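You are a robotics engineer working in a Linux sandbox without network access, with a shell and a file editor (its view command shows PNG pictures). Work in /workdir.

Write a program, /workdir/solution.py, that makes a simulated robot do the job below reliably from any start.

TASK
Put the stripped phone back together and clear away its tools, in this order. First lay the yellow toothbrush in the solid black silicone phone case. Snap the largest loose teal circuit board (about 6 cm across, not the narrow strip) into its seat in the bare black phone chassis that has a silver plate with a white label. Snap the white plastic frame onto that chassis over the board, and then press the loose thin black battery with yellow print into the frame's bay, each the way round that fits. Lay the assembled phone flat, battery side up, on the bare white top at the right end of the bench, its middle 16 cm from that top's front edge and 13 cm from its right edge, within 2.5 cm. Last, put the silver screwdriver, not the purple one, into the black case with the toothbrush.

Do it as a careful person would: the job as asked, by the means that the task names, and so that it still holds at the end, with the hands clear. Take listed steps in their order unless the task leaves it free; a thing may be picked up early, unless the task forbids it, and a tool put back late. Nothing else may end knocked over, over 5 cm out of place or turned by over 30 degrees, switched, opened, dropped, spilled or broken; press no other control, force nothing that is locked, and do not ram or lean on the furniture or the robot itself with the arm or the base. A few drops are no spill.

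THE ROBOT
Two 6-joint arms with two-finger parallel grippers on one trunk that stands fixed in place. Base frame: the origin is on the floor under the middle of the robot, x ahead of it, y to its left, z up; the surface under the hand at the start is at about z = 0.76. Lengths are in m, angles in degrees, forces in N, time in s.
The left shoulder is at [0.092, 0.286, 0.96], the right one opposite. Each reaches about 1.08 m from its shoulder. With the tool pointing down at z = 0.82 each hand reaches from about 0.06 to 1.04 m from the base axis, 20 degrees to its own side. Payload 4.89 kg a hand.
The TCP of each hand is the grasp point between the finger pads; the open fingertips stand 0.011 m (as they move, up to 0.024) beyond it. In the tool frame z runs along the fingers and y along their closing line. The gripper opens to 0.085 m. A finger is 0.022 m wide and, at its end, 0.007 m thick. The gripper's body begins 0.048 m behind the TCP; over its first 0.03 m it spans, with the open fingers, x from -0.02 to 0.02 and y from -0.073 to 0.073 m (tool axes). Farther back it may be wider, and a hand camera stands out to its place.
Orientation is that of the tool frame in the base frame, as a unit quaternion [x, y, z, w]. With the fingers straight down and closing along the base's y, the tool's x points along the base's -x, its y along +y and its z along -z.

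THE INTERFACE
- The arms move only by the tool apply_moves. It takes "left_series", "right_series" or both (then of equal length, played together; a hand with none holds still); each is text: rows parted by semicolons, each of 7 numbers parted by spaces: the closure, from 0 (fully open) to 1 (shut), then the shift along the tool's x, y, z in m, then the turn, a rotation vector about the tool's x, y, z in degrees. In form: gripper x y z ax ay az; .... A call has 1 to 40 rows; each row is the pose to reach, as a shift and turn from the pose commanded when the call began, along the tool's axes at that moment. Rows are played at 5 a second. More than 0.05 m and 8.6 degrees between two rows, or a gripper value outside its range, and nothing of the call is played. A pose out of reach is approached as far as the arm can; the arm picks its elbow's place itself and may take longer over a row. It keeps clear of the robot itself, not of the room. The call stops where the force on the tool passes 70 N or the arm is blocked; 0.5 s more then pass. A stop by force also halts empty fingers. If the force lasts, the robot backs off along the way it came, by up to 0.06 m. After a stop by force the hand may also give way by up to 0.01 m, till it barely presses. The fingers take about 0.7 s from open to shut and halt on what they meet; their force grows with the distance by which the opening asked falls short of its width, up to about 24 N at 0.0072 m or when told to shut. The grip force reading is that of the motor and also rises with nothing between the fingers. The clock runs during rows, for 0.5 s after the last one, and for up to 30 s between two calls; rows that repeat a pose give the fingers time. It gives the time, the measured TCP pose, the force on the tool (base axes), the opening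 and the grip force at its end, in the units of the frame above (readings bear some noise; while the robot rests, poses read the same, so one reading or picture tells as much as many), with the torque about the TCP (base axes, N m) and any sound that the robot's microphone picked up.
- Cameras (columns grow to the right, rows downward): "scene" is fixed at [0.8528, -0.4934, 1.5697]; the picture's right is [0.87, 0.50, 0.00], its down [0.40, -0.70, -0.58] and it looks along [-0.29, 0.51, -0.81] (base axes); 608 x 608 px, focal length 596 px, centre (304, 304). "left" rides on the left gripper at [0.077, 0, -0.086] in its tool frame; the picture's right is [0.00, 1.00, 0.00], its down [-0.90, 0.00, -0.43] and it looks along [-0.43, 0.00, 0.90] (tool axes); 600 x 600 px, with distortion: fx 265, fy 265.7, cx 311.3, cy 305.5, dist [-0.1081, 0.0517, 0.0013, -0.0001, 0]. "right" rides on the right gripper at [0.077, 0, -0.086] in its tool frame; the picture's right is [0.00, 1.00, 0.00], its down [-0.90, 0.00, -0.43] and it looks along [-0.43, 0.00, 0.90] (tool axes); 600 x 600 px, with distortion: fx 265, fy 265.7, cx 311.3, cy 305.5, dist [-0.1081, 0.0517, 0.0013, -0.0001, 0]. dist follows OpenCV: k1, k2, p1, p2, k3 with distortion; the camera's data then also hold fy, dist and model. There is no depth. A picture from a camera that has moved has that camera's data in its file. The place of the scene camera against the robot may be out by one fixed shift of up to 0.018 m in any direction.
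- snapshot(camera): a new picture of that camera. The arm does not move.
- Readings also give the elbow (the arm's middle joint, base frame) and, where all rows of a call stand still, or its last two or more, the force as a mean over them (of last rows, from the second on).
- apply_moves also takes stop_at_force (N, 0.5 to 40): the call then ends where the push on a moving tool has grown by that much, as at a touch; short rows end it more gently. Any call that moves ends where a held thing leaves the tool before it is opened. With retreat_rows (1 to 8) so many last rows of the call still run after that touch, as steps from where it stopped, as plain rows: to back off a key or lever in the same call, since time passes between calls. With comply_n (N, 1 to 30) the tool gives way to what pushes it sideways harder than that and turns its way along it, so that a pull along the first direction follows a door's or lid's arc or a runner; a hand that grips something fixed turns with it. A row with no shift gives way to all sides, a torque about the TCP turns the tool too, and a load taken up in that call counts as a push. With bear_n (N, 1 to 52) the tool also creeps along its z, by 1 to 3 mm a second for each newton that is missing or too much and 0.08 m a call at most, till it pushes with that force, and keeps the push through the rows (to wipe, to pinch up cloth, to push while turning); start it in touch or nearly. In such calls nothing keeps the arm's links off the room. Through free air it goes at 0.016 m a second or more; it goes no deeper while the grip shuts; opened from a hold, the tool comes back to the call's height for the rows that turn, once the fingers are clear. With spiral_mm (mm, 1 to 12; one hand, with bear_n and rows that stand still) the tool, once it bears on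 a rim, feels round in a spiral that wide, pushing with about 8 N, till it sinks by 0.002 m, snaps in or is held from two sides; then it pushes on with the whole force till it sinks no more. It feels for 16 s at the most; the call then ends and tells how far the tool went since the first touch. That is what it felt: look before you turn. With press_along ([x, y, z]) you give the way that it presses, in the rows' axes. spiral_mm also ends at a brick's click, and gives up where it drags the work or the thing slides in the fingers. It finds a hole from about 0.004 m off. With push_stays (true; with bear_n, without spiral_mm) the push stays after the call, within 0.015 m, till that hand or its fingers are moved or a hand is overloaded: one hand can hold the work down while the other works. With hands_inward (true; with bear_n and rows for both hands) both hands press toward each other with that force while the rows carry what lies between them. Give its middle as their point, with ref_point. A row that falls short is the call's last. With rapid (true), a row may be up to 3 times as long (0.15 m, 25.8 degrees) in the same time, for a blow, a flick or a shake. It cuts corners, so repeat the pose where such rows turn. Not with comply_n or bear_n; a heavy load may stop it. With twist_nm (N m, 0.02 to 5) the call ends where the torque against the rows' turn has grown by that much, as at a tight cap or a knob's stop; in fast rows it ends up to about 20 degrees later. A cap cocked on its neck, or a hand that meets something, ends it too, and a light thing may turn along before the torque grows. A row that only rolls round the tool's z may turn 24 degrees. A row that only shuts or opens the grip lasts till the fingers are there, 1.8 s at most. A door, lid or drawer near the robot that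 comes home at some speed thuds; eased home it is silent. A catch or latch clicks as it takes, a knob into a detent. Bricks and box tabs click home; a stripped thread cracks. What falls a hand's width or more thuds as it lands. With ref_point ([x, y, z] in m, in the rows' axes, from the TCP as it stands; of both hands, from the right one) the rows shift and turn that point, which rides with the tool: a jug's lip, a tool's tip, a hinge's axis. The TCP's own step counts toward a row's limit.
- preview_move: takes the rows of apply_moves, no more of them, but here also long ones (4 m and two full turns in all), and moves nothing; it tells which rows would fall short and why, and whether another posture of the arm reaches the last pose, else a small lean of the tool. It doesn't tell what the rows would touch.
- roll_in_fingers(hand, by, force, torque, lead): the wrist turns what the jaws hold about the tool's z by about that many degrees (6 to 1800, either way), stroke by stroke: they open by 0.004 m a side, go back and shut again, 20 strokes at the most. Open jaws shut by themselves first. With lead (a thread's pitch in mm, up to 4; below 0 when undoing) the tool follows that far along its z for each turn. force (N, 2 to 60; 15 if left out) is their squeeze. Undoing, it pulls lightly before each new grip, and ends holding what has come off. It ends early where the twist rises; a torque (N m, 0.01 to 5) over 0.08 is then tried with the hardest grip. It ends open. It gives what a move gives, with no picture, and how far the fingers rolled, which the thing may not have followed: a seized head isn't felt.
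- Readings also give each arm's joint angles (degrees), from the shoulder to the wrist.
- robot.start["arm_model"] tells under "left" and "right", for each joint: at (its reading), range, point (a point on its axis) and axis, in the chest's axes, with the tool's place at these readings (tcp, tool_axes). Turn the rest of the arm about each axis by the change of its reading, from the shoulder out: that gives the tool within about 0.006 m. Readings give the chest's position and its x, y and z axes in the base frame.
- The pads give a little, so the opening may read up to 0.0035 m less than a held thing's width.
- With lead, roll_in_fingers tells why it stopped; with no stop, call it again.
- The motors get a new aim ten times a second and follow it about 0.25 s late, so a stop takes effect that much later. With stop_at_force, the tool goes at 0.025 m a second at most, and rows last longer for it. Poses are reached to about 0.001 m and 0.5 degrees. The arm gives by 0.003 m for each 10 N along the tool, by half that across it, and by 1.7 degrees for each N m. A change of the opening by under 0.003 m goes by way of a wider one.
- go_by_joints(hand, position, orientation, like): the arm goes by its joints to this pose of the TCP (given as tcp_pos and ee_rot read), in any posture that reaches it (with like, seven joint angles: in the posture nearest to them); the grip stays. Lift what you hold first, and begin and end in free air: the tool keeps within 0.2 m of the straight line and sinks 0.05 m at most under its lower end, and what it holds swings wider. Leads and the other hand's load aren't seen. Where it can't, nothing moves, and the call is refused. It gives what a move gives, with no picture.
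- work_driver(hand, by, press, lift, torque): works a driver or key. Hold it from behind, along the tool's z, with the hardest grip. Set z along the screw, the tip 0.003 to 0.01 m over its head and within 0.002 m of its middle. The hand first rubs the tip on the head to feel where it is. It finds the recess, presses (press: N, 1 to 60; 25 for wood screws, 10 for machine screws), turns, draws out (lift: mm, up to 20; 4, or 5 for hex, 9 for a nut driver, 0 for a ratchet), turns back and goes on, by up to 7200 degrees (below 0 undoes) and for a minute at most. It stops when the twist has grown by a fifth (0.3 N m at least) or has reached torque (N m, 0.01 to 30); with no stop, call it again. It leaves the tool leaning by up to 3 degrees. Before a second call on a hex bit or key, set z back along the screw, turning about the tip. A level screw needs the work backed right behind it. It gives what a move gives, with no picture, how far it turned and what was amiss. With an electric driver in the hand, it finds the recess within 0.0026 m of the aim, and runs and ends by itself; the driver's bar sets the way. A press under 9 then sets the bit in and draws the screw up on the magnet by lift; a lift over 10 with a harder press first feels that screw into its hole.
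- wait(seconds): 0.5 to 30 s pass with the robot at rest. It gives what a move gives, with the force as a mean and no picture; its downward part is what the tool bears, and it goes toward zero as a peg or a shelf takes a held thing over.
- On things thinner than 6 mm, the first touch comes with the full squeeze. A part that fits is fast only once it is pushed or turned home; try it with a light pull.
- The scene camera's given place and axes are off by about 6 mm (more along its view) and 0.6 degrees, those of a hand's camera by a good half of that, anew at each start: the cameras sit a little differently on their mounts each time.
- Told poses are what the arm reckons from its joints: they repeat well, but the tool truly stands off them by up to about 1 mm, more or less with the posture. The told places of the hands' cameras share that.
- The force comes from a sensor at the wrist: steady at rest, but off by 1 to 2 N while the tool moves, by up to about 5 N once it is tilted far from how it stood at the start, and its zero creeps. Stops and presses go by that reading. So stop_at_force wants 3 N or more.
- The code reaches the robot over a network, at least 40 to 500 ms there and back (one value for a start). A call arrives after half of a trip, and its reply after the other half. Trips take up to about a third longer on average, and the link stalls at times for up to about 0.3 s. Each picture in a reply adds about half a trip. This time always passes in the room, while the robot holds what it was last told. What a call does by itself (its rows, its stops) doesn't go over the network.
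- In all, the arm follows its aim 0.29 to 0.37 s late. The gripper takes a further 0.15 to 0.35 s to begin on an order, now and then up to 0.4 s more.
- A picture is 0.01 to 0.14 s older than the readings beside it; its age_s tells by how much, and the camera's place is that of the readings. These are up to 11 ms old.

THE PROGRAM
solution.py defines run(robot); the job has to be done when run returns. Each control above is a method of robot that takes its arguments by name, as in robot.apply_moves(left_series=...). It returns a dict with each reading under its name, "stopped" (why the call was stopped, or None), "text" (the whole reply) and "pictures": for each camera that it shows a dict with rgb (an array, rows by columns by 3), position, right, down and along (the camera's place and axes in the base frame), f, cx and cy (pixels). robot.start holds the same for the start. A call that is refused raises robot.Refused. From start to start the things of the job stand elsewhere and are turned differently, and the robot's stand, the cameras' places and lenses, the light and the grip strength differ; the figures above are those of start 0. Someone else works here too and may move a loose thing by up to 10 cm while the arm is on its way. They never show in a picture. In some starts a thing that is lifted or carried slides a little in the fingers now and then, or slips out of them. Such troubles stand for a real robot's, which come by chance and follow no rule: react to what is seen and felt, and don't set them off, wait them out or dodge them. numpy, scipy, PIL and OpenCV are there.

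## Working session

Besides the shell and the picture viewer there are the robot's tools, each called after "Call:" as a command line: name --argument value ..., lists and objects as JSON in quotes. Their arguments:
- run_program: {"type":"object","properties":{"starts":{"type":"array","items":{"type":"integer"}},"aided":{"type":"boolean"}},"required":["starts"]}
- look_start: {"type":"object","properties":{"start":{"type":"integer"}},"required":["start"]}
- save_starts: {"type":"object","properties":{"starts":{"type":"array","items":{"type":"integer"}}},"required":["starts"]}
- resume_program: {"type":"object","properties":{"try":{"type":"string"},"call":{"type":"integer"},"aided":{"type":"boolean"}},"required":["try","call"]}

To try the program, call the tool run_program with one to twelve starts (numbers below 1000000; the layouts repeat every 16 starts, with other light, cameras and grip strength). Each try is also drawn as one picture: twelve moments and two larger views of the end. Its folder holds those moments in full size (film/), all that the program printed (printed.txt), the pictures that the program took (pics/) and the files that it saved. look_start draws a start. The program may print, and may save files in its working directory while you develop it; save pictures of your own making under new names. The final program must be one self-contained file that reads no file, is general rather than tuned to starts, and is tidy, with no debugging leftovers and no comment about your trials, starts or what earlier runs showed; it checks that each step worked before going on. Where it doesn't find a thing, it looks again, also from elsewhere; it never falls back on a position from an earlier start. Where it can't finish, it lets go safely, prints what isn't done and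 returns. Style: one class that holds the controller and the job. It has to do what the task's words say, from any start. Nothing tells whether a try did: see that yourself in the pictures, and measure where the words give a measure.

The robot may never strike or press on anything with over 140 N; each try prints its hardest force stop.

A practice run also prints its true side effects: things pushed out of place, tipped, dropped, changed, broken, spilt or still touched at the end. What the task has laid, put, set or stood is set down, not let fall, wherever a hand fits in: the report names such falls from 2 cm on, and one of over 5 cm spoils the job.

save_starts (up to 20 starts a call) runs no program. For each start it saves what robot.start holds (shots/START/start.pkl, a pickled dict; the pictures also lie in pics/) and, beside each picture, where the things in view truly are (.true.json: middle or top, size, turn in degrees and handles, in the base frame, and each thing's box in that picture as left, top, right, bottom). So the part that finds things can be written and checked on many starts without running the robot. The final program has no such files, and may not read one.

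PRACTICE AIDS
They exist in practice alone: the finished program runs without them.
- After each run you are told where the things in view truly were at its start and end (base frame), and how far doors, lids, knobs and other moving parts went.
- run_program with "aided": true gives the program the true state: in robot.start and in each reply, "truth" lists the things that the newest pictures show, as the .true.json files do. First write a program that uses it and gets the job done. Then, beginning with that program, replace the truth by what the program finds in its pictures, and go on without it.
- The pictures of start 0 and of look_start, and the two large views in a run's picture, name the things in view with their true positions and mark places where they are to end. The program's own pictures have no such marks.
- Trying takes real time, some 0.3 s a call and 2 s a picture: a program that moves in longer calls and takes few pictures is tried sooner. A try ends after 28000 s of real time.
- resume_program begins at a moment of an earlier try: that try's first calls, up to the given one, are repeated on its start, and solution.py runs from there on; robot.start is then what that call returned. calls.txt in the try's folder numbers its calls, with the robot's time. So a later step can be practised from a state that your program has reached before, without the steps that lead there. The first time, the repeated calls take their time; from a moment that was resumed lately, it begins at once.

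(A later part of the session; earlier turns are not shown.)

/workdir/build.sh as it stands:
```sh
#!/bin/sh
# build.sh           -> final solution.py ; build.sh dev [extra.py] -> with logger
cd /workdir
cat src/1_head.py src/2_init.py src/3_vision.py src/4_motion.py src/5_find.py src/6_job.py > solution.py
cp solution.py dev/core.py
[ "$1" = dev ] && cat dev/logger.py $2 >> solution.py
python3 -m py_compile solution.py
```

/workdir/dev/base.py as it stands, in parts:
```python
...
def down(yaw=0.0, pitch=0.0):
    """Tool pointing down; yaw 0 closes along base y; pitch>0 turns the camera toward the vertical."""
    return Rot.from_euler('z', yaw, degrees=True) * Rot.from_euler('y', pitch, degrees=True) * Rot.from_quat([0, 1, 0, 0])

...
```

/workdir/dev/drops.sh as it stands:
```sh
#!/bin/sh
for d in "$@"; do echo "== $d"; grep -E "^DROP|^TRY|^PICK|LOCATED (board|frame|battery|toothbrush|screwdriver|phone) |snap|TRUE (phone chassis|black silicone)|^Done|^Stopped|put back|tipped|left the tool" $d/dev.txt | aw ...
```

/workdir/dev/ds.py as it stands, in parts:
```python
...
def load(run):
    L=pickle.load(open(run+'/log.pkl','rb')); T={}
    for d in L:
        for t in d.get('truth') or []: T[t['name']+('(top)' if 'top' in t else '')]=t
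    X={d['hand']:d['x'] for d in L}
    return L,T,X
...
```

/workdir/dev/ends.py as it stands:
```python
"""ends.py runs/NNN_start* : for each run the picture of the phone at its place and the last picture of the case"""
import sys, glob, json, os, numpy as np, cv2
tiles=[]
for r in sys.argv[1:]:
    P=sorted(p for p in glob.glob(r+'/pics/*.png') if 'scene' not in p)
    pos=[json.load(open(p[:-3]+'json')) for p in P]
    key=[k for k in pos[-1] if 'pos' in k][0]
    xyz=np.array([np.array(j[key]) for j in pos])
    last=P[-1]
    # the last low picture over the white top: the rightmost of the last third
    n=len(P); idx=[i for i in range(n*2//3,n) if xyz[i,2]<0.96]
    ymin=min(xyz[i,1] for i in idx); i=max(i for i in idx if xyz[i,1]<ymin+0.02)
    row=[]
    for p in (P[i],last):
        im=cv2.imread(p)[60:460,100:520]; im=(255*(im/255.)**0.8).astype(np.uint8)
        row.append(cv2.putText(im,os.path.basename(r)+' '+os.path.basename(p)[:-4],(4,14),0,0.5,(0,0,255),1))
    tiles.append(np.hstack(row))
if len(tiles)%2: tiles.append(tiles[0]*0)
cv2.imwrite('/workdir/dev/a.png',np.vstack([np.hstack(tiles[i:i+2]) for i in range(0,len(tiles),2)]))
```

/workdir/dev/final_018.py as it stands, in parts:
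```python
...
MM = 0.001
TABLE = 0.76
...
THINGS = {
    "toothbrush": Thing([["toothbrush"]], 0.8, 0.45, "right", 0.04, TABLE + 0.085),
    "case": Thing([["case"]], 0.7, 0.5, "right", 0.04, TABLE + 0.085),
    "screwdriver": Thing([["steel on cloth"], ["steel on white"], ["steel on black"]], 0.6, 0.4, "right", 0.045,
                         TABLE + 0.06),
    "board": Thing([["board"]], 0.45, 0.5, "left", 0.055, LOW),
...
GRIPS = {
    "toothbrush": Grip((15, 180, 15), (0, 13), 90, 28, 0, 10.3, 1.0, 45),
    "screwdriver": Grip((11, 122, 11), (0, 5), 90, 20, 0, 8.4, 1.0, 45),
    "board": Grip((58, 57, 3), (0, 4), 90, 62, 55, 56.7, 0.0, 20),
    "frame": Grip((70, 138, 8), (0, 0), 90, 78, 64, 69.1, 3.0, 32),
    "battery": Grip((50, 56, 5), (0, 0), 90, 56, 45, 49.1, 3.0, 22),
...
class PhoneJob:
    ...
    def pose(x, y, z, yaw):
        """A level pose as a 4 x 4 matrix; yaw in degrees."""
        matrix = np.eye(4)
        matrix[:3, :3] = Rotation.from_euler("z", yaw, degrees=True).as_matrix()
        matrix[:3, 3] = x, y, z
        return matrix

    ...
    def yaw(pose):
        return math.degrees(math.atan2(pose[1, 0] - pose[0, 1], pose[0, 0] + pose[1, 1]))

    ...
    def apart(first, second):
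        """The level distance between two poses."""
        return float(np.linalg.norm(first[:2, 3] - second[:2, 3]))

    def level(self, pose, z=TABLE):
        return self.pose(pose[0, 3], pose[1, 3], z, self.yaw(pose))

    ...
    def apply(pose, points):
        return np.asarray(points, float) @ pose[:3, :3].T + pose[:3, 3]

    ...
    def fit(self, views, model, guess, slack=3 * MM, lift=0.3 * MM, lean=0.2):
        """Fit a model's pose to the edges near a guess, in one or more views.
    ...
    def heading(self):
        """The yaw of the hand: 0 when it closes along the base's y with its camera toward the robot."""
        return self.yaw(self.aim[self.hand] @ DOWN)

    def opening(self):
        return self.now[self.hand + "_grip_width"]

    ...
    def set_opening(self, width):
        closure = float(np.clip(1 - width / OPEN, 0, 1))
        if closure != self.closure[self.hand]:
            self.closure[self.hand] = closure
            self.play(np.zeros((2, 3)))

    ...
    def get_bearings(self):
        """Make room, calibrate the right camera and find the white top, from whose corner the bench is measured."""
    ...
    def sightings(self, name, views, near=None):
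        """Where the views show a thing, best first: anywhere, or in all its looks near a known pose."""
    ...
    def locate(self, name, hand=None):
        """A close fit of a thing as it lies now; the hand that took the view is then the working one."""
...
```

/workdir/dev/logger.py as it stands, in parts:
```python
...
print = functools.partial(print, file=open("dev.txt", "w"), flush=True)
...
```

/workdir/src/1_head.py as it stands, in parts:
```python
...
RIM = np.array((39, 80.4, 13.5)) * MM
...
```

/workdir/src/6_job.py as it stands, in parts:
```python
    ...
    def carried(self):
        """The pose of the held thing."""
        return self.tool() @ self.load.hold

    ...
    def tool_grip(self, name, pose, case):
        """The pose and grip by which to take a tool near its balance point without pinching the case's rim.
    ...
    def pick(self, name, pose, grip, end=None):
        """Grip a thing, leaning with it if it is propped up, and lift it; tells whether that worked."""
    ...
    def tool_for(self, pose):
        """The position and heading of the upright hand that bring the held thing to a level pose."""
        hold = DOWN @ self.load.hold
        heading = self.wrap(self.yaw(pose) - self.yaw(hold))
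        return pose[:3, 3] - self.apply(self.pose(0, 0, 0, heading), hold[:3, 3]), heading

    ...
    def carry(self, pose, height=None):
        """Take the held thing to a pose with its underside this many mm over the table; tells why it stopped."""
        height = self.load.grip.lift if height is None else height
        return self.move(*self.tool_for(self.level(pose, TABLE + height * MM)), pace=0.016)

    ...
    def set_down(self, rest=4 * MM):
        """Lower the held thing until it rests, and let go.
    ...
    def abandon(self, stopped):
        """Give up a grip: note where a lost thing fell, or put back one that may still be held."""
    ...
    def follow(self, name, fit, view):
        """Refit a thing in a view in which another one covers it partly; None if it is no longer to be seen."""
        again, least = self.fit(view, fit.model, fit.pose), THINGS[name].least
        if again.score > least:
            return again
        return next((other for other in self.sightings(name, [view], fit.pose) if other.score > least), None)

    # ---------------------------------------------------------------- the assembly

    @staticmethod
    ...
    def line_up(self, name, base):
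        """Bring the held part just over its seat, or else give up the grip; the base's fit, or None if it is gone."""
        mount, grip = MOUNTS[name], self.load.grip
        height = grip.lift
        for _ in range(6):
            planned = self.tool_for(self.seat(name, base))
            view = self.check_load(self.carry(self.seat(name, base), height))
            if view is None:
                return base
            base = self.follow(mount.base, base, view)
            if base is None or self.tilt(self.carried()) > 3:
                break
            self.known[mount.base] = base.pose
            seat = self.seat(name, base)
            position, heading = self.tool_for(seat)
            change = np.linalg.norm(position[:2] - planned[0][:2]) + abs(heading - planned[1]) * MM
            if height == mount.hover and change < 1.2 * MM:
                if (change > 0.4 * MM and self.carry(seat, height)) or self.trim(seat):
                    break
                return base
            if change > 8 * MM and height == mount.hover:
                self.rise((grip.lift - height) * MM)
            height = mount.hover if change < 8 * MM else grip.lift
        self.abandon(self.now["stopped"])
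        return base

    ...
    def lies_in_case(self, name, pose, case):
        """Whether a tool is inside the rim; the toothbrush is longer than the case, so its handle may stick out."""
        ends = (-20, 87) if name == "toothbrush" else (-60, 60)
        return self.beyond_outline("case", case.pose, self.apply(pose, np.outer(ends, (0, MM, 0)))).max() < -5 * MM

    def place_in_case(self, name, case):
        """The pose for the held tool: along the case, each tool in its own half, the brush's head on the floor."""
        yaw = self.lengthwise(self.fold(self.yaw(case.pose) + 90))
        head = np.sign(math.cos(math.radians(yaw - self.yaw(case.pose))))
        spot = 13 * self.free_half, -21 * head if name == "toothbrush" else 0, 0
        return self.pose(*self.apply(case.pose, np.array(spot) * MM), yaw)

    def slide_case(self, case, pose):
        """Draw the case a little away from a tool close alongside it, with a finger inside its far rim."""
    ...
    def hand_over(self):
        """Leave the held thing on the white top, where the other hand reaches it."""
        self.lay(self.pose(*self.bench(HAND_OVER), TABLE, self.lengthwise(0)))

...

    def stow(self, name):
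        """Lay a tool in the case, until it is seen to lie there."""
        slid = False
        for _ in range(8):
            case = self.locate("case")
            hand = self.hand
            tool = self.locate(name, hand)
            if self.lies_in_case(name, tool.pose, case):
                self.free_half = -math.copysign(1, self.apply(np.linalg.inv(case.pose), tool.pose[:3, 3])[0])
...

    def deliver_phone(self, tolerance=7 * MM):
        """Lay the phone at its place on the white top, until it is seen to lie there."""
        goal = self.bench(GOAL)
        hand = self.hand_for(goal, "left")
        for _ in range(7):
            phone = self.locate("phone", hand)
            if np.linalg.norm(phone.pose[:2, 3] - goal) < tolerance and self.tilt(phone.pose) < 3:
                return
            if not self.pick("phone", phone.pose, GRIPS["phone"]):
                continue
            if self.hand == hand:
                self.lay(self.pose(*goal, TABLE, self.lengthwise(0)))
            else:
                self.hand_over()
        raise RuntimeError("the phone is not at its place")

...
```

```bash
cd /workdir && cat > dev/ed.py <<'EOF'
def edit(p, *pairs):
    s=open(p).read()
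    for a,b in pairs:
        assert s.count(a)==1,(p,a,s.count(a))
        s=s.replace(a,b)
    open(p,'w').write(s)
EOF
python3 - <<'EOF'
import sys; sys.path.insert(0,'dev')
from ed import edit
s=open('src/6_job.py').read()
a=s.index('    def stow(self, name):'); b=s.index('    def deliver_phone')
s=s[:a]+'''    def lay_in_case(self, name, case):
        """Carry the held tool over the case, following the case if it has been moved, and set it down."""
        for _ in range(3):
            planned = self.place_in_case(name, case)
            view = self.escort(planned)
            if view is None:
                return
            case = self.follow("case", case, view)
            if case is None or self.apart(planned, self.place_in_case(name, case)) < 0.01:
                break
        if case is None or self.carry(self.place_in_case(name, case)):
            self.abandon(self.now["stopped"])
        else:
            self.set_down(rest=0.017)

    def stow(self, name):
        """Lay a tool in the case, until it is seen to lie there."""
        slid = False
        for _ in range(8):
            case = self.locate("case")
            hand = self.hand
            tool = self.locate(name, hand)
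            if self.lies_in_case(name, tool.pose, case):
                self.free_half = -math.copysign(1, self.apply(np.linalg.inv(case.pose), tool.pose[:3, 3])[0])
                return
            grasp = self.tool_grip(name, tool.pose, case)
            if grasp is None and not slid:
                self.slide_case(case, tool.pose)
                slid = True
            elif self.pick(name, *(grasp or (self.level(tool.pose, TABLE + RIM[2]), GRIPS[name]))):
                if self.hand == hand:
                    self.lay_in_case(name, case)
                else:
                    self.hand_over()
        raise RuntimeError(f"the {name} is not in the case")

'''+s[b:]
open('src/6_job.py','w').write(s)
edit('src/6_job.py',
('''        again, least = self.fit(view, fit.model, fit.pose), THINGS[name].least
        if again.score > least:
            return again
        return next((other for other in self.sightings(name, [view], fit.pose) if other.score > least), None)
''','''        again, least = self.fit(view, fit.model, fit.pose), THINGS[name].least
        if again.score <= least:
            again = next((other for other in self.sightings(name, [view], fit.pose) if other.score > least), None)
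        if again:
            self.known[name] = again.pose
        return again
'''),
('''                break
            self.known[mount.base] = base.pose
''','''                break
'''),
(''' or base
                self.known[mount.base] = base.pose
''',''' or base
'''))
EOF
cat > dev/x_drop3.py <<'EOF'


def main(job):
    rng = np.random.default_rng(int(job.robot.start['pictures']['left']['rgb'].sum()) % 100000 + 5)
    todo = {'toothbrush': [rng.uniform(36, 75)], 'screwdriver': [rng.uniform(22, 45)]}
    real_escort, real_slide, real_grip = job.escort, job.slide_case, job.tool_grip
    def escort(pose):
        name = job.load.name
        start = job.carried(); way = job.apart(start, pose)
        if not todo[name] or job.apart(pose, job.known['case']) > 0.04:
            return real_escort(pose)
        share = min(todo[name].pop(0) * MM / way, 0.8)
        place = pose[:3, 3] + share * (start - pose)[:3, 3]
        if real_escort(job.pose(*place, job.yaw(pose) - share * (job.tool_for(pose)[1] - job.heading()))) is None:
            return
        rel = np.linalg.inv(job.known['case']) @ job.carried()
        print('DROP', name, np.round(rel[:2, 3] * 1000, 1), '%.1f' % job.yaw(rel))
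        job.set_opening(job.opening() + 0.014)
        job.abandon("left the tool")
    def slide(case, pose):
        print('TRY x SLIDE'); real_slide(case, pose)
    def grip(name, pose, case):
        g = real_grip(name, pose, case); rel = np.linalg.inv(case.pose) @ pose
        print('TRY x (%.0f,%.0f,%.0f:%s)' % (*rel[:2, 3] * 1000, job.yaw(rel), g and '%d/z%.0f' % (g[1].spot[1], (g[0][2, 3] - TABLE) * 1000)))
        return g
    job.escort, job.slide_case, job.tool_grip = escort, slide, grip
    try:
        job.get_bearings()
        for name in ('toothbrush', 'screwdriver', 'toothbrush'):
            job.stow(name); print('Done:', name)
    except RuntimeError as e:
        print('Stopped', e)
EOF
./build.sh dev dev/x_drop3.py
```

```text
(no output)
```

Call:
run_program --starts '[0,2,3,4,7,9,11,15]' --aided true

```text
start 0: the program ran to its end; ended at 254 s after 121 calls; force stops 0; side effects: none; picture: runs/019_start0/film.png
truly, at the start (base frame, m): toothbrush middle [0.577, 0.11, 0.768], turned 57.0 degrees; black silicone case top [0.757, -0.036, 0.764], turned 140.0 degrees; phone chassis middle [0.763, 0.16, 0.763], turned -91.0 degrees; white side top top [0.66, -0.185, 0.76], turned -90.0 degrees; silver screwdriver middle [0.697, 0.006, 0.765], turned -63.0 degrees; spray button middle [0.809, -0.197, 0.963], slid to -0.0 (shut 0.0, open 0.005); white spray head middle [0.809, -0.197, 0.857], turned -90.0 degrees; small charging plug middle [0.677, -0.034, 0.763], turned 123.0 degrees; clear spray bottle middle [0.809, -0.197, 0.85], turned -90.0 degrees; large phone battery middle [0.682, 0.471, 0.783], turned -94.0 degrees; opened smartphone middle [0.693, 0.468, 0.782], turned -94.0 degrees; white tablet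 middle [0.69, 0.475, 0.773], turned -95.0 degrees; black silicone case middle [0.757, -0.036, 0.768], turned 140.0 degrees; black tablet middle [0.703, 0.465, 0.764], turned -93.0 degrees; white phone frame middle [0.6, 0.29, 0.764], turned -90.0 degrees; silver screwdriver swivel cap middle [0.747, 0.037, 0.766], turned to -0.0 degrees (shut 0.0, open 360.0)
truly, at the end (base frame, m): toothbrush middle [0.754, -0.063, 0.772], turned 49.0 degrees; black silicone case top [0.759, -0.036, 0.764], turned 139.0 degrees; phone chassis middle [0.763, 0.16, 0.763], turned -91.0 degrees; white side top top [0.66, -0.185, 0.76], turned -90.0 degrees; silver screwdriver middle [0.745, -0.035, 0.769], turned 143.0 degrees; black silicone case middle [0.759, -0.037, 0.767], turned 139.0 degrees; silver screwdriver swivel cap middle [0.781, 0.012, 0.771], turned to 83.9 degrees (shut 0.0, open 360.0); small charging plug middle [0.68, -0.037, 0.763], turned 128.0 degrees; small antenna board middle [0.755, 0.055, 0.761], turned -20.0 degrees; rubber grommet middle [0.873, -0.03, 0.761], turned -115.0 degrees; phone four key middle [0.858, -0.112, 0.772], slid to -0.0 (shut 0.0, open 0.001); phone one key middle [0.864, -0.105, 0.772], slid to -0.0 (shut 0.0, open 0.001); phone seven key middle [0.852, -0.119, 0.772], slid to -0.0 (shut 0.0, open 0.001); phone call key middle [0.872, -0.096, 0.772], slid to -0.0 (shut 0.0, open 0.001); phone star key middle [0.846, -0.126, 0.772], slid to -0.0 (shut 0.0, open 0.001); spare microphone middle [0.874, 0.017, 0.761], turned -120.0 degrees
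truly, parts that move: spray button slides from 0 (shut) to 5 (open) mm: -0 at the start, -0 to -0 on the way, -0 at the end; silver screwdriver swivel cap turns from 0 (shut) to 360 (open) degrees: -0 at the start, -0.1 to 127 on the way, 83.9 at the end; phone star key slides from 0 (shut) to 1 (open) mm: -0 at the start, -0 to -0 on the way, -0 at the end; phone seven key slides from 0 (shut) to 1 (open) mm: -0 at the start, -0 to -0 on the way, -0 at the end; phone four key slides from 0 (shut) to 1 (open) mm: -0 at the start, -0 to -0 on the way, -0 at the end; phone one key slides from 0 (shut) to 1 (open) mm: -0 at the start, -0 to -0 on the way, -0 at the end; side power key slides from 0 (shut) to 0 (open) mm: -0 at the start, -0 to -0 on the way, -0 at the end; phone zero key slides from 0 (shut) to 1 (open) mm: -0 at the start, -0 to -0 on the way, -0 at the end
The toothbrush was lost.
The screwdriver was lost.

start 2: the program ran to its end; ended at 136 s after 81 calls; force stops 0; side effects: none; picture: runs/019_start2/film.png
truly, at the start (base frame, m): toothbrush middle [0.521, 0.047, 0.768], turned -135.0 degrees; black silicone case top [0.807, -0.086, 0.764], turned 140.0 degrees; phone chassis middle [0.797, 0.149, 0.763], turned -91.0 degrees; white side top top [0.71, -0.235, 0.76], turned -90.0 degrees; silver screwdriver middle [0.747, -0.044, 0.765], turned -63.0 degrees; large phone battery middle [0.732, 0.421, 0.783], turned -94.0 degrees; small charging plug middle [0.727, -0.084, 0.763], turned 123.0 degrees; opened smartphone middle [0.743, 0.418, 0.782], turned -94.0 degrees; white tablet middle [0.74, 0.425, 0.773], turned -95.0 degrees; black tablet middle [0.753, 0.415, 0.764], turned -93.0 degrees; spray button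 middle [0.859, -0.247, 0.963], slid to -0.0 (shut 0.0, open 0.005); white phone frame middle [0.65, 0.24, 0.764], turned -90.0 degrees; white spray head middle [0.859, -0.247, 0.857], turned -90.0 degrees; black silicone case middle [0.807, -0.086, 0.768], turned 140.0 degrees; main circuit board middle [0.691, 0.081, 0.761], turned -91.0 degrees; charging port board middle [0.759, 0.033, 0.761], turned -112.0 degrees
truly, at the end (base frame, m): toothbrush middle [0.798, -0.064, 0.776], turned -132.0 degrees; black silicone case top [0.807, -0.086, 0.764], turned 140.0 degrees; phone chassis middle [0.797, 0.149, 0.763], turned -91.0 degrees; silver screwdriver middle [0.812, -0.113, 0.768], turned -49.0 degrees; small antenna board middle [0.805, 0.005, 0.761], turned -20.0 degrees; silver screwdriver swivel cap middle [0.857, -0.075, 0.77], turned to -123.9 degrees (shut 0.0, open 360.0); black silicone case middle [0.807, -0.086, 0.767], turned 140.0 degrees; charging port board middle [0.759, 0.033, 0.761], turned -112.0 degrees; metal shield clip middle [0.843, 0.064, 0.761], turned -75.0 degrees; small charging plug middle [0.727, -0.084, 0.763], turned 123.0 degrees; camera lens cover middle [0.882, 0.059, 0.762], turned -54.0 degrees; rubber grommet middle [0.923, -0.08, 0.761], turned -115.0 degrees; white charging cable middle [0.931, 0.029, 0.766]; home key flex middle [0.884, 0.099, 0.76], turned to 0.0 degrees (shut 0.0, open 80.0); phone call key middle [0.922, -0.146, 0.772], slid to -0.0 (shut 0.0, open 0.001); small loudspeaker middle [0.949, 0.041, 0.762], turned -95.0 degrees
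truly, parts that move: spray button slides from 0 (shut) to 5 (open) mm: -0 at the start, -0 to -0 on the way, -0 at the end; silver screwdriver swivel cap turns from 0 (shut) to 360 (open) degrees: -0 at the start, -123.9 to -0 on the way, -123.9 at the end; phone star key slides from 0 (shut) to 1 (open) mm: -0 at the start, -0 to -0 on the way, -0 at the end; phone seven key slides from 0 (shut) to 1 (open) mm: -0 at the start, -0 to -0 on the way, -0 at the end; phone four key slides from 0 (shut) to 1 (open) mm: -0 at the start, -0 to -0 on the way, -0 at the end; phone one key slides from 0 (shut) to 1 (open) mm: -0 at the start, -0 to -0 on the way, -0 at the end; side power key slides from 0 (shut) to 0 (open) mm: -0 at the start, -0 to -0 on the way, -0 at the end; home key flex turns from 0 (shut) to 80 (open) degrees: 0 at the start, 0 to 0 on the way, 0 at the end
The toothbrush was lost.
The screwdriver was lost.

start 3: the program ran to its end; ended at 181 s after 103 calls; force stops 0; side effects: none; picture: runs/019_start3/film.png
truly, at the start (base frame, m): toothbrush middle [0.636, 0.092, 0.768], turned -144.0 degrees; black silicone case top [0.857, -0.086, 0.764], turned 140.0 degrees; phone chassis middle [0.848, 0.137, 0.763], turned -91.0 degrees; white side top top [0.76, -0.235, 0.76], turned -90.0 degrees; silver screwdriver middle [0.797, -0.044, 0.765], turned -63.0 degrees; white phone frame middle [0.7, 0.24, 0.764], turned -90.0 degrees; large phone battery middle [0.782, 0.421, 0.783], turned -94.0 degrees; opened smartphone middle [0.793, 0.418, 0.782], turned -94.0 degrees; white tablet middle [0.79, 0.425, 0.773], turned -95.0 degrees; black tablet middle [0.803, 0.415, 0.764], turned -93.0 degrees; main circuit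 board middle [0.741, 0.081, 0.761], turned -91.0 degrees; phone battery middle [0.89, 0.24, 0.762], turned -90.0 degrees; small charging plug middle [0.777, -0.084, 0.763], turned 123.0 degrees; spray button middle [0.909, -0.247, 0.963], slid to -0.0 (shut 0.0, open 0.005); white spray head middle [0.909, -0.247, 0.857], turned -90.0 degrees; charging port board middle [0.809, 0.033, 0.761], turned -112.0 degrees
truly, at the end (base frame, m): toothbrush middle [0.88, -0.076, 0.773], turned -128.0 degrees; black silicone case top [0.857, -0.086, 0.764], turned 141.0 degrees; phone chassis middle [0.848, 0.137, 0.763], turned -91.0 degrees; white side top top [0.76, -0.235, 0.76], turned -90.0 degrees; silver screwdriver middle [0.841, -0.089, 0.769], turned -49.0 degrees; silver screwdriver swivel cap middle [0.885, -0.049, 0.771], turned to -37.3 degrees (shut 0.0, open 360.0); black silicone case middle [0.857, -0.086, 0.768], turned 141.0 degrees; small antenna board middle [0.855, 0.005, 0.761], turned -20.0 degrees; spare microphone middle [0.974, -0.033, 0.761], turned -120.0 degrees; rubber grommet middle [0.973, -0.08, 0.761], turned -115.0 degrees; small charging plug middle [0.777, -0.084, 0.763], turned 123.0 degrees; charging port board middle [0.809, 0.033, 0.761], turned -112.0 degrees; metal shield clip middle [0.893, 0.064, 0.761], turned -75.0 degrees; camera lens cover middle [0.932, 0.059, 0.762], turned -54.0 degrees; phone call key middle [0.972, -0.146, 0.772], slid to -0.0 (shut 0.0, open 0.001); white charging cable middle [0.981, 0.029, 0.766]
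truly, parts that move: spray button slides from 0 (shut) to 5 (open) mm: -0 at the start, -0 to -0 on the way, -0 at the end; silver screwdriver swivel cap turns from 0 (shut) to 360 (open) degrees: -0 at the start, -37.3 to 37.5 on the way, -37.3 at the end; phone star key slides from 0 (shut) to 1 (open) mm: -0 at the start, -0 to -0 on the way, -0 at the end; phone seven key slides from 0 (shut) to 1 (open) mm: -0 at the start, -0 to -0 on the way, -0 at the end; phone four key slides from 0 (shut) to 1 (open) mm: -0 at the start, -0 to -0 on the way, -0 at the end; phone one key slides from 0 (shut) to 1 (open) mm: -0 at the start, -0 to -0 on the way, -0 at the end; side power key slides from 0 (shut) to 0 (open) mm: -0 at the start, -0 to -0 on the way, -0 at the end; phone call key slides from 0 (shut) to 1 (open) mm: -0 at the start, -0 to -0 on the way, -0 at the end
The toothbrush was lost.
The screwdriver was lost.

start 4: the program ran to its end; ended at 153 s after 77 calls; force stops 0; side effects: none; picture: runs/019_start4/film.png
truly, at the start (base frame, m): toothbrush middle [0.556, -0.055, 0.768], turned -17.0 degrees; black silicone case top [0.807, -0.086, 0.764], turned 140.0 degrees; phone chassis middle [0.813, 0.11, 0.763], turned -91.0 degrees; white side top top [0.71, -0.235, 0.76], turned -90.0 degrees; silver screwdriver middle [0.747, -0.044, 0.765], turned -63.0 degrees; white phone frame middle [0.65, 0.24, 0.764], turned -90.0 degrees; small charging plug middle [0.727, -0.084, 0.763], turned 123.0 degrees; spray button middle [0.859, -0.247, 0.963], slid to -0.0 (shut 0.0, open 0.005); white spray head middle [0.859, -0.247, 0.857], turned -90.0 degrees; main circuit board middle [0.691, 0.081, 0.761], turned -91.0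 degrees; clear spray bottle middle [0.859, -0.247, 0.85], turned -90.0 degrees; large phone battery middle [0.732, 0.421, 0.783], turned -94.0 degrees; black silicone case middle [0.807, -0.086, 0.768], turned 140.0 degrees; opened smartphone middle [0.743, 0.418, 0.782], turned -94.0 degrees; white tablet middle [0.74, 0.425, 0.773], turned -95.0 degrees; black tablet middle [0.753, 0.415, 0.764], turned -93.0 degrees
truly, at the end (base frame, m): toothbrush middle [0.761, -0.103, 0.775], turned 37.0 degrees; black silicone case top [0.808, -0.086, 0.764], turned 140.0 degrees; phone chassis middle [0.813, 0.11, 0.763], turned -91.0 degrees; white side top top [0.71, -0.235, 0.76], turned -90.0 degrees; silver screwdriver middle [0.784, -0.075, 0.769], turned -46.0 degrees; black silicone case middle [0.808, -0.086, 0.767], turned 140.0 degrees; silver screwdriver swivel cap middle [0.828, -0.035, 0.771], turned to -53.7 degrees (shut 0.0, open 360.0); small charging plug middle [0.727, -0.084, 0.763], turned 124.0 degrees; small antenna board middle [0.805, 0.005, 0.761], turned -20.0 degrees; charging port board middle [0.759, 0.033, 0.761], turned -112.0 degrees; rubber grommet middle [0.923, -0.08, 0.761], turned -115.0 degrees; spare microphone middle [0.924, -0.033, 0.761], turned -120.0 degrees; phone seven key middle [0.902, -0.169, 0.772], slid to -0.0 (shut 0.0, open 0.001); phone four key middle [0.908, -0.162, 0.772], slid to -0.0 (shut 0.0, open 0.001); phone star key middle [0.896, -0.176, 0.772], slid to -0.0 (shut 0.0, open 0.001); phone one key middle [0.914, -0.155, 0.772], slid to -0.0 (shut 0.0, open 0.001)
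truly, parts that move: spray button slides from 0 (shut) to 5 (open) mm: -0 at the start, -0 to -0 on the way, -0 at the end; silver screwdriver swivel cap turns from 0 (shut) to 360 (open) degrees: -0 at the start, -53.7 to 2.1 on the way, -53.7 at the end; phone star key slides from 0 (shut) to 1 (open) mm: -0 at the start, -0 to -0 on the way, -0 at the end; phone seven key slides from 0 (shut) to 1 (open) mm: -0 at the start, -0 to -0 on the way, -0 at the end; phone four key slides from 0 (shut) to 1 (open) mm: -0 at the start, -0 to -0 on the way, -0 at the end; phone one key slides from 0 (shut) to 1 (open) mm: -0 at the start, -0 to -0 on the way, -0 at the end; side power key slides from 0 (shut) to 0 (open) mm: -0 at the start, -0 to -0 on the way, -0 at the end; phone call key slides from 0 (shut) to 1 (open) mm: -0 at the start, -0 to -0 on the way, -0 at the end
The toothbrush was lost.
The screwdriver was lost.

start 7: the program ran to its end; ended at 184 s after 81 calls; force stops 0; side effects: none; picture: runs/019_start7/film.png
truly, at the start (base frame, m): toothbrush middle [0.635, 0.188, 0.768], turned 167.0 degrees; black silicone case top [0.857, -0.036, 0.764], turned 140.0 degrees; phone chassis middle [0.848, 0.182, 0.763], turned -91.0 degrees; white side top top [0.76, -0.185, 0.76], turned -90.0 degrees; silver screwdriver middle [0.797, 0.006, 0.765], turned -63.0 degrees; white phone frame middle [0.7, 0.29, 0.764], turned -90.0 degrees; main circuit board middle [0.741, 0.131, 0.761], turned -91.0 degrees; large phone battery middle [0.782, 0.471, 0.783], turned -94.0 degrees; opened smartphone middle [0.793, 0.468, 0.782], turned -94.0 degrees; white tablet middle [0.79, 0.475, 0.773], turned -95.0 degrees; black tablet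 middle [0.803, 0.465, 0.764], turned -93.0 degrees; phone battery middle [0.89, 0.29, 0.762], turned -90.0 degrees; charging port board middle [0.809, 0.083, 0.761], turned -112.0 degrees; spray button middle [0.909, -0.197, 0.963], slid to -0.0 (shut 0.0, open 0.005); white spray head middle [0.909, -0.197, 0.857], turned -90.0 degrees; small charging plug middle [0.777, -0.034, 0.763], turned 123.0 degrees
truly, at the end (base frame, m): toothbrush middle [0.557, 0.221, 0.768], turned 165.0 degrees; black silicone case top [0.857, -0.036, 0.764], turned 140.0 degrees; phone chassis middle [0.848, 0.182, 0.763], turned -91.0 degrees; white side top top [0.76, -0.185, 0.76], turned -90.0 degrees; silver screwdriver middle [0.797, 0.006, 0.765], turned -63.0 degrees; side power key middle [0.73, 0.255, 0.763], slid to -0.0 (shut 0.0, open 0.0); white phone frame middle [0.7, 0.29, 0.764], turned -90.0 degrees; main circuit board middle [0.741, 0.131, 0.761], turned -91.0 degrees; charging port board middle [0.809, 0.083, 0.761], turned -112.0 degrees; small antenna board middle [0.855, 0.055, 0.761], turned -20.0 degrees; silver screwdriver swivel cap middle [0.847, 0.037, 0.766], turned to -0.0 degrees (shut 0.0, open 360.0); phone battery middle [0.89, 0.29, 0.762], turned -90.0 degrees; metal shield clip middle [0.893, 0.114, 0.761], turned -75.0 degrees; small charging plug middle [0.777, -0.034, 0.763], turned 123.0 degrees; large phone battery middle [0.782, 0.471, 0.783], turned -94.0 degrees; opened smartphone middle [0.793, 0.468, 0.782], turned -94.0 degrees
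truly, parts that move: spray button slides from 0 (shut) to 5 (open) mm: -0 at the start, -0 to -0 on the way, -0 at the end; silver screwdriver swivel cap turns from 0 (shut) to 360 (open) degrees: -0 at the start, -0 to -0 on the way, -0 at the end; phone star key slides from 0 (shut) to 1 (open) mm: -0 at the start, -0 to -0 on the way, -0 at the end; phone seven key slides from 0 (shut) to 1 (open) mm: -0 at the start, -0 to -0 on the way, -0 at the end; phone four key slides from 0 (shut) to 1 (open) mm: -0 at the start, -0 to -0 on the way, -0 at the end; phone one key slides from 0 (shut) to 1 (open) mm: -0 at the start, -0 to -0 on the way, -0 at the end; home key flex turns from 0 (shut) to 80 (open) degrees: 0 at the start, 0 to 0 on the way, 0 at the end; side power key slides from 0 (shut) to 0 (open) mm: -0 at the start, -0 to -0 on the way, -0 at the end
Stopped the toothbrush was not found

start 9: the program ran to its end; ended at 137 s after 79 calls; force stops 0; side effects: none; picture: runs/019_start9/film.png
truly, at the start (base frame, m): toothbrush middle [0.584, -0.005, 0.768], turned 9.0 degrees; black silicone case top [0.857, -0.086, 0.764], turned 140.0 degrees; phone chassis middle [0.624, 0.134, 0.763], turned -91.0 degrees; white side top top [0.76, -0.235, 0.76], turned -90.0 degrees; silver screwdriver middle [0.797, -0.044, 0.765], turned -63.0 degrees; large phone battery middle [0.782, 0.421, 0.783], turned -94.0 degrees; opened smartphone middle [0.793, 0.418, 0.782], turned -94.0 degrees; white tablet middle [0.79, 0.425, 0.773], turned -95.0 degrees; white phone frame middle [0.7, 0.24, 0.764], turned -90.0 degrees; black tablet middle [0.803, 0.415, 0.764], turned -93.0 degrees; phone battery middle [0.89, 0.24, 0.762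], turned -90.0 degrees; spray button middle [0.909, -0.247, 0.963], slid to -0.0 (shut 0.0, open 0.005); white spray head middle [0.909, -0.247, 0.857], turned -90.0 degrees; main circuit board middle [0.741, 0.081, 0.761], turned -91.0 degrees; sensor flex strip middle [0.975, 0.223, 0.762], turned -66.0 degrees; small charging plug middle [0.777, -0.084, 0.763], turned 123.0 degrees
truly, at the end (base frame, m): toothbrush middle [0.821, -0.099, 0.775], turned 45.0 degrees; black silicone case top [0.858, -0.086, 0.764], turned 139.0 degrees; phone chassis middle [0.624, 0.134, 0.763], turned -91.0 degrees; white side top top [0.76, -0.235, 0.76], turned -90.0 degrees; silver screwdriver middle [0.828, -0.071, 0.769], turned 150.0 degrees; black silicone case middle [0.858, -0.086, 0.767], turned 139.0 degrees; silver screwdriver swivel cap middle [0.868, -0.028, 0.771], turned to 28.9 degrees (shut 0.0, open 360.0); small charging plug middle [0.777, -0.084, 0.763], turned 123.0 degrees; small antenna board middle [0.855, 0.005, 0.761], turned -20.0 degrees; charging port board middle [0.809, 0.033, 0.761], turned -112.0 degrees; spare microphone middle [0.974, -0.033, 0.761], turned -120.0 degrees; phone four key middle [0.958, -0.162, 0.772], slid to -0.0 (shut 0.0, open 0.001); phone seven key middle [0.952, -0.169, 0.772], slid to -0.0 (shut 0.0, open 0.001); phone one key middle [0.964, -0.155, 0.772], slid to -0.0 (shut 0.0, open 0.001); phone star key middle [0.946, -0.176, 0.772], slid to -0.0 (shut 0.0, open 0.001); phone call key middle [0.972, -0.146, 0.772], slid to -0.0 (shut 0.0, open 0.001)
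truly, parts that move: spray button slides from 0 (shut) to 5 (open) mm: -0 at the start, -0 to -0 on the way, -0 at the end; silver screwdriver swivel cap turns from 0 (shut) to 360 (open) degrees: -0 at the start, -0 to 29.5 on the way, 28.9 at the end; home key flex turns from 0 (shut) to 80 (open) degrees: 0 at the start, 0 to 0 on the way, 0 at the end; phone star key slides from 0 (shut) to 1 (open) mm: -0 at the start, -0 to -0 on the way, -0 at the end; phone seven key slides from 0 (shut) to 1 (open) mm: -0 at the start, -0 to -0 on the way, -0 at the end; phone four key slides from 0 (shut) to 1 (open) mm: -0 at the start, -0 to -0 on the way, -0 at the end; home key flex turns from 0 (shut) to 80 (open) degrees: 0 at the start, 0 to 0 on the way, 0 at the end; side power key slides from 0 (shut) to 0 (open) mm: -0 at the start, -0 to -0 on the way, -0 at the end
The toothbrush was lost.
The screwdriver was lost.

start 11: the program ran to its end; ended at 189 s after 106 calls; force stops 0; side effects: none; picture: runs/019_start11/film.png
truly, at the start (base frame, m): toothbrush middle [0.486, -0.015, 0.768], turned -168.0 degrees; black silicone case top [0.757, -0.086, 0.764], turned 140.0 degrees; phone chassis middle [0.763, 0.11, 0.763], turned -91.0 degrees; white side top top [0.66, -0.235, 0.76], turned -90.0 degrees; silver screwdriver middle [0.697, -0.044, 0.765], turned -63.0 degrees; spray button middle [0.809, -0.247, 0.963], slid to -0.0 (shut 0.0, open 0.005); white spray head middle [0.809, -0.247, 0.857], turned -90.0 degrees; clear spray bottle middle [0.809, -0.247, 0.85], turned -90.0 degrees; large phone battery middle [0.682, 0.421, 0.783], turned -94.0 degrees; opened smartphone middle [0.693, 0.418, 0.782], turned -94.0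 degrees; white phone frame middle [0.6, 0.24, 0.764], turned -90.0 degrees; white tablet middle [0.69, 0.425, 0.773], turned -95.0 degrees; phone star key middle [0.846, -0.176, 0.772], slid to -0.0 (shut 0.0, open 0.001); phone zero key middle [0.857, -0.186, 0.772], slid to -0.0 (shut 0.0, open 0.001); phone seven key middle [0.852, -0.169, 0.772], slid to -0.0 (shut 0.0, open 0.001); phone hash key middle [0.868, -0.195, 0.772], slid to -0.0 (shut 0.0, open 0.001)
truly, at the end (base frame, m): toothbrush middle [0.789, -0.086, 0.773], turned -128.0 degrees; black silicone case top [0.758, -0.089, 0.764], turned 141.0 degrees; phone chassis middle [0.763, 0.11, 0.763], turned -91.0 degrees; white side top top [0.66, -0.235, 0.76], turned -90.0 degrees; silver screwdriver middle [0.765, -0.098, 0.768], turned -43.0 degrees; silver screwdriver swivel cap middle [0.802, -0.051, 0.771], turned to 204.2 degrees (shut 0.0, open 360.0); black silicone case middle [0.758, -0.09, 0.767], turned 141.0 degrees; spare microphone middle [0.873, -0.031, 0.761], turned -118.0 degrees; rubber grommet middle [0.873, -0.08, 0.761], turned -115.0 degrees; small antenna board middle [0.755, 0.005, 0.761], turned -20.0 degrees; phone call key middle [0.872, -0.146, 0.772], slid to -0.0 (shut 0.0, open 0.001); white charging cable middle [0.88, 0.029, 0.766]; phone one key middle [0.864, -0.155, 0.772], slid to -0.0 (shut 0.0, open 0.001); phone four key middle [0.858, -0.162, 0.772], slid to -0.0 (shut 0.0, open 0.001); camera lens cover middle [0.832, 0.059, 0.762], turned -54.0 degrees; phone seven key middle [0.852, -0.169, 0.772], slid to -0.0 (shut 0.0, open 0.001)
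truly, parts that move: spray button slides from 0 (shut) to 5 (open) mm: -0 at the start, -0 to -0 on the way, -0 at the end; phone star key slides from 0 (shut) to 1 (open) mm: -0 at the start, -0 to -0 on the way, -0 at the end; phone zero key slides from 0 (shut) to 1 (open) mm: -0 at the start, -0 to -0 on the way, -0 at the end; phone seven key slides from 0 (shut) to 1 (open) mm: -0 at the start, -0 to -0 on the way, -0 at the end; phone hash key slides from 0 (shut) to 1 (open) mm: -0 at the start, -0 to -0 on the way, -0 at the end; phone eight key slides from 0 (shut) to 1 (open) mm: -0 at the start, -0 to -0 on the way, -0 at the end; silver screwdriver swivel cap turns from 0 (shut) to 360 (open) degrees: -0 at the start, -0 to 358.7 on the way, 204.2 at the end; home key flex turns from 0 (shut) to 80 (open) degrees: 0 at the start, 0 to 0 on the way, 0 at the end
The toothbrush was lost.
The screwdriver was lost.

start 15: the program ran to its end; ended at 238 s after 144 calls; force stops 0; side effects: none; picture: runs/019_start15/film.png
truly, at the start (base frame, m): toothbrush middle [0.54, 0.108, 0.768], turned 14.0 degrees; black silicone case top [0.807, -0.136, 0.764], turned 140.0 degrees; phone chassis middle [0.813, 0.06, 0.763], turned -91.0 degrees; white side top top [0.71, -0.285, 0.76], turned -90.0 degrees; silver screwdriver middle [0.747, -0.094, 0.765], turned -63.0 degrees; spray button middle [0.859, -0.297, 0.963], slid to -0.0 (shut 0.0, open 0.005); white spray head middle [0.859, -0.297, 0.857], turned -90.0 degrees; clear spray bottle middle [0.859, -0.297, 0.85], turned -90.0 degrees; phone star key middle [0.896, -0.226, 0.772], slid to -0.0 (shut 0.0, open 0.001); small charging plug middle [0.727, -0.134, 0.763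], turned 123.0 degrees; phone zero key middle [0.907, -0.236, 0.772], slid to -0.0 (shut 0.0, open 0.001); phone seven key middle [0.902, -0.219, 0.772], slid to -0.0 (shut 0.0, open 0.001); phone hash key middle [0.918, -0.245, 0.772], slid to -0.0 (shut 0.0, open 0.001); phone eight key middle [0.913, -0.229, 0.772], slid to -0.0 (shut 0.0, open 0.001); black silicone case middle [0.806, -0.136, 0.768], turned 140.0 degrees; phone four key middle [0.908, -0.212, 0.772], slid to -0.0 (shut 0.0, open 0.001)
truly, at the end (base frame, m): toothbrush middle [0.818, -0.183, 0.774], turned 48.0 degrees; black silicone case top [0.821, -0.151, 0.763], turned 141.0 degrees; phone chassis middle [0.813, 0.06, 0.763], turned -91.0 degrees; white side top top [0.71, -0.285, 0.76], turned -90.0 degrees; silver screwdriver middle [0.804, -0.157, 0.767], turned -36.0 degrees; silver screwdriver swivel cap middle [0.842, -0.111, 0.769], turned to 119.1 degrees (shut 0.0, open 360.0); black silicone case middle [0.821, -0.151, 0.766], turned 141.0 degrees; rubber grommet middle [0.923, -0.13, 0.761], turned -115.0 degrees; phone one key middle [0.914, -0.205, 0.772], slid to -0.0 (shut 0.0, open 0.001); phone four key middle [0.908, -0.212, 0.772], slid to -0.0 (shut 0.0, open 0.001); phone call key middle [0.922, -0.196, 0.772], slid to -0.0 (shut 0.0, open 0.001); phone seven key middle [0.902, -0.219, 0.772], slid to -0.0 (shut 0.0, open 0.001); phone star key middle [0.896, -0.226, 0.772], slid to -0.0 (shut 0.0, open 0.001); phone two key middle [0.925, -0.215, 0.772], slid to -0.0 (shut 0.0, open 0.001); phone five key middle [0.919, -0.222, 0.772], slid to -0.0 (shut 0.0, open 0.001); phone ok key middle [0.933, -0.205, 0.772], slid to -0.0 (shut 0.0, open 0.001)
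truly, parts that move: spray button slides from 0 (shut) to 5 (open) mm: -0 at the start, -0 to -0 on the way, -0 at the end; phone star key slides from 0 (shut) to 1 (open) mm: -0 at the start, -0 to -0 on the way, -0 at the end; phone zero key slides from 0 (shut) to 1 (open) mm: -0 at the start, -0 to -0 on the way, -0 at the end; phone seven key slides from 0 (shut) to 1 (open) mm: -0 at the start, -0 to -0 on the way, -0 at the end; phone hash key slides from 0 (shut) to 1 (open) mm: -0 at the start, -0 to -0 on the way, -0 at the end; phone eight key slides from 0 (shut) to 1 (open) mm: -0 at the start, -0 to -0 on the way, -0 at the end; phone four key slides from 0 (shut) to 1 (open) mm: -0 at the start, -0 to -0 on the way, -0 at the end; silver screwdriver swivel cap turns from 0 (shut) to 360 (open) degrees: -0 at the start, -0 to 227 on the way, 119.1 at the end
The toothbrush was lost.
The screwdriver was lost.
```

```bash
cd /workdir && dev/drops.sh runs/019_start* | cut -c1-330; grep -vE "^   c[0-9]" runs/019_start7/dev.txt | cut -c1-190 | head -90
```

```text
== runs/019_start0
  [z 1.13 t 1.0] (231,-1,-173:13/z0) sides True;
DROP toothbrush [44.4 15.3] -178.4  [z 1.18 t 1.1] (64,18,-175:21/z0) sides True;  [z 2.32 t 0.9] Done: toothbrush
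  [z -0.01 t 0.0] (66,-4,-179:5/z0) sides True;
DROP screwdriver [56.2 -4.1] -179.1  [z -0.00 t 0.0] (86,-0,-176:5/z0) sides True;  [z -0.02 t 0.0] Done: screwdriver
  [z 0.02 t 0.0] Done: toothbrush
== runs/019_start11
  [z -0.03 t 0.0] (254,119,-38:13/z0) sides True;
DROP toothbrush [41.1  6.2] -7.6  [z 2.67 t 2.4] (62,5,-18:17/z0) sides <mv> True;  [z -0.00 t 0.0] Done: toothbrush
  [z -0.02 t 0.0] (93,-15,132:5/z0) sides True;
DROP screwdriver [34.8 -4.8] 167.0  [z -0.01 t 0.0] Done: screwdriver
  [z 0.00 t 0.0] Done: toothbrush
== runs/019_start15
  [z -0.00 t 0.0] (359,-21,143:13/z0) sides True;
DROP toothbrush [51.2 13.5] 173.6  [z 2.71 t 1.6] (57,13,-170:None) SLIDE <mv>  [z 0.02 t 0.0] (74,10,-169:13/z0) sides True;  [z 7.95 t 0.3] Done: toothbrush
  [z -1.68 t 0.4] (80,-5,160:5/z0) sides True;
DROP screwdriver [43.4 -3.4] 171.1  [z -0.00 t 0.0] (56,-10,158:-23/z0) sides <mv> True;  [z -0.02 t 0.0] Done: screwdriver
  [z 7.94 t 0.3] Done: toothbrush
== runs/019_start2
  [z 0.01 t 0.0] (306,79,-6:13/z0) sides True;
DROP toothbrush [ 24.7 -10.2] -0.7  [z -0.02 t 0.0] Done: toothbrush
  [z -1.07 t 0.2] (71,1,160:5/z0) sides True;
DROP screwdriver [20.9 -0.6] 172.0  [z -0.02 t 0.0] Done: screwdriver
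  [z -0.90 t 4.6] Done: toothbrush
== runs/019_start3
  [z -0.04 t 0.0] (283,2,-14:13/z0) sides True;
DROP toothbrush [ 58.2 -15.5] -3.5  [z 0.00 t 0.0] (88,-14,-1:13/z0) sides True; (left)  [z 0.01 t 0.0] Done: toothbrush
  [z -0.01 t 0.0] (72,1,160:5/z0) sides True;
DROP screwdriver [42.9  0.3] 169.7  [z -0.03 t 0.0] Done: screwdriver
  [z 0.00 t 0.0] Done: toothbrush
== runs/019_start4
  [z 1.69 t 1.6] (211,135,113:13/z0) sides True;
DROP toothbrush [26.3 39.4] 168.4  [z 5.29 t 2.3] Done: toothbrush
  [z -0.01 t 0.0] (71,3,161:5/z0) sides True;
DROP screwdriver [29.   0.5] 170.4  [z -0.02 t 0.0] Done: screwdriver
  [z 5.33 t 2.3] Done: toothbrush
== runs/019_start7
 Stopped the toothbrush was not found
== runs/019_start9
  [z 0.00 t 0.0] (261,109,138:13/z0) sides True;
DROP toothbrush [22.7 30.5] 174.5  [z 4.09 t 2.4] Done: toothbrush
  [z -0.01 t 0.0] (70,2,160:5/z0) sides True;
DROP screwdriver [19.1 -0. ] 172.3  [z -0.02 t 0.0] Done: screwdriver
  [z 6.08 t 1.9] Done: toothbrush
  P0 c3 get_bearings
  P1 c6 calibrate
  P2 c8 calibrate
  P3 c10 calibrate
  P4 c12 calibrate
calib right [-1.64  2.75  1.46] [-0.2   0.07 -0.13] 0.0021 0.114
  P5 c15 get_bearings
corner  616.18 -320.66  0.00 yaw   -0.04 tilt 0.0 seen 1.00 score 0.97
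  P6 c18 survey
  P7 c20 survey
 sight case  856.60  -33.74 -0.06 yaw  140.41 tilt 0.1 seen 1.00 score 0.86
  P8 c22 inspect
 sight case  856.88  -33.71  0.10 yaw  140.58 tilt 0.3 seen 1.00 score 0.84
LOCATED case  856.88  -33.71  0.10 yaw  140.58 tilt 0.3 seen 1.00 score 0.84
 sight toothbrush  671.27  179.87 -0.00 yaw -107.72 tilt 0.0 seen 0.98 score 0.42 |  634.22  190.75 -0.01 yaw   76.22 tilt 0.0 seen 1.00 score 0.40
  P9 c24 inspect
TRUE toothbrush [0.635, 0.188, 0.768] 167.0 -> [0.557, 0.221, 0.768] 165.0 tilt 0 
 sight toothbrush 
  P10 c26 leads
 sight toothbrush 
  P11 c28 inspect
 sight toothbrush  597.52  210.91 -0.01 yaw -105.01 tilt 0.0 seen 0.87 score 0.40
  P12 c30 inspect
 sight toothbrush  598.20  210.33 -0.01 yaw -104.72 tilt 0.0 seen 1.00 score 0.41
  P13 c32 survey
  P14 c34 survey
 sight toothbrush 
  P15 c39 calibrate
  P16 c41 calibrate
  P17 c43 calibrate
  P18 c45 calibrate
calib left [ 1.98 -3.87  0.31] [-0.08  0.32  0.08] 0.0059 0.136
  P19 c47 survey
  P20 c49 survey
  P21 c51 survey
  P22 c53 survey
 sight toothbrush  944.16  190.30  0.00 yaw  172.67 tilt 0.0 seen 0.80 score 0.47
  P23 c55 inspect
 sight toothbrush 
  P24 c57 leads
 sight toothbrush 
  P25 c61 survey
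  P26 c63 survey
 sight toothbrush 
  P27 c67 survey
  P28 c69 survey
  P29 c71 survey
  P30 c73 survey
 sight toothbrush  946.83  215.15  0.00 yaw   -4.58 tilt 0.0 seen 0.96 score 0.46 |  591.20  212.38 -0.00 yaw -101.82 tilt 0.0 seen 1.00 score 0.45
  P31 c75 inspect
 sight toothbrush 
  P32 c77 leads
 sight toothbrush 
  P33 c81 inspect
 sight toothbrush  598.92  210.48 -0.01 yaw -104.66 tilt 0.0 seen 1.00 score 0.42
Stopped the toothbrush was not found
truth toothbrush [0.557, 0.221, 0.768] 165.0 0 [0.76, 0.775]
truth silver screwdriver [0.797, 0.006, 0.765] -63.0 89 [0.758, 0.771]
truth black silicone case [0.857, -0.036, 0.768] 140.0 2 [0.76, 0.776]
truth phone chassis [0.848, 0.182, 0.763] -91.0 0 [0.76, 0.766]
truth main circuit board [0.741, 0.131, 0.761] -91.0 0 [0.76, 0.762]
truth white phone frame [0.7, 0.29, 0.764] -90.0 0 [0.76, 0.768]
truth phone battery [0.89, 0.29, 0.762] -90.0 0 [0.76, 0.765]
```

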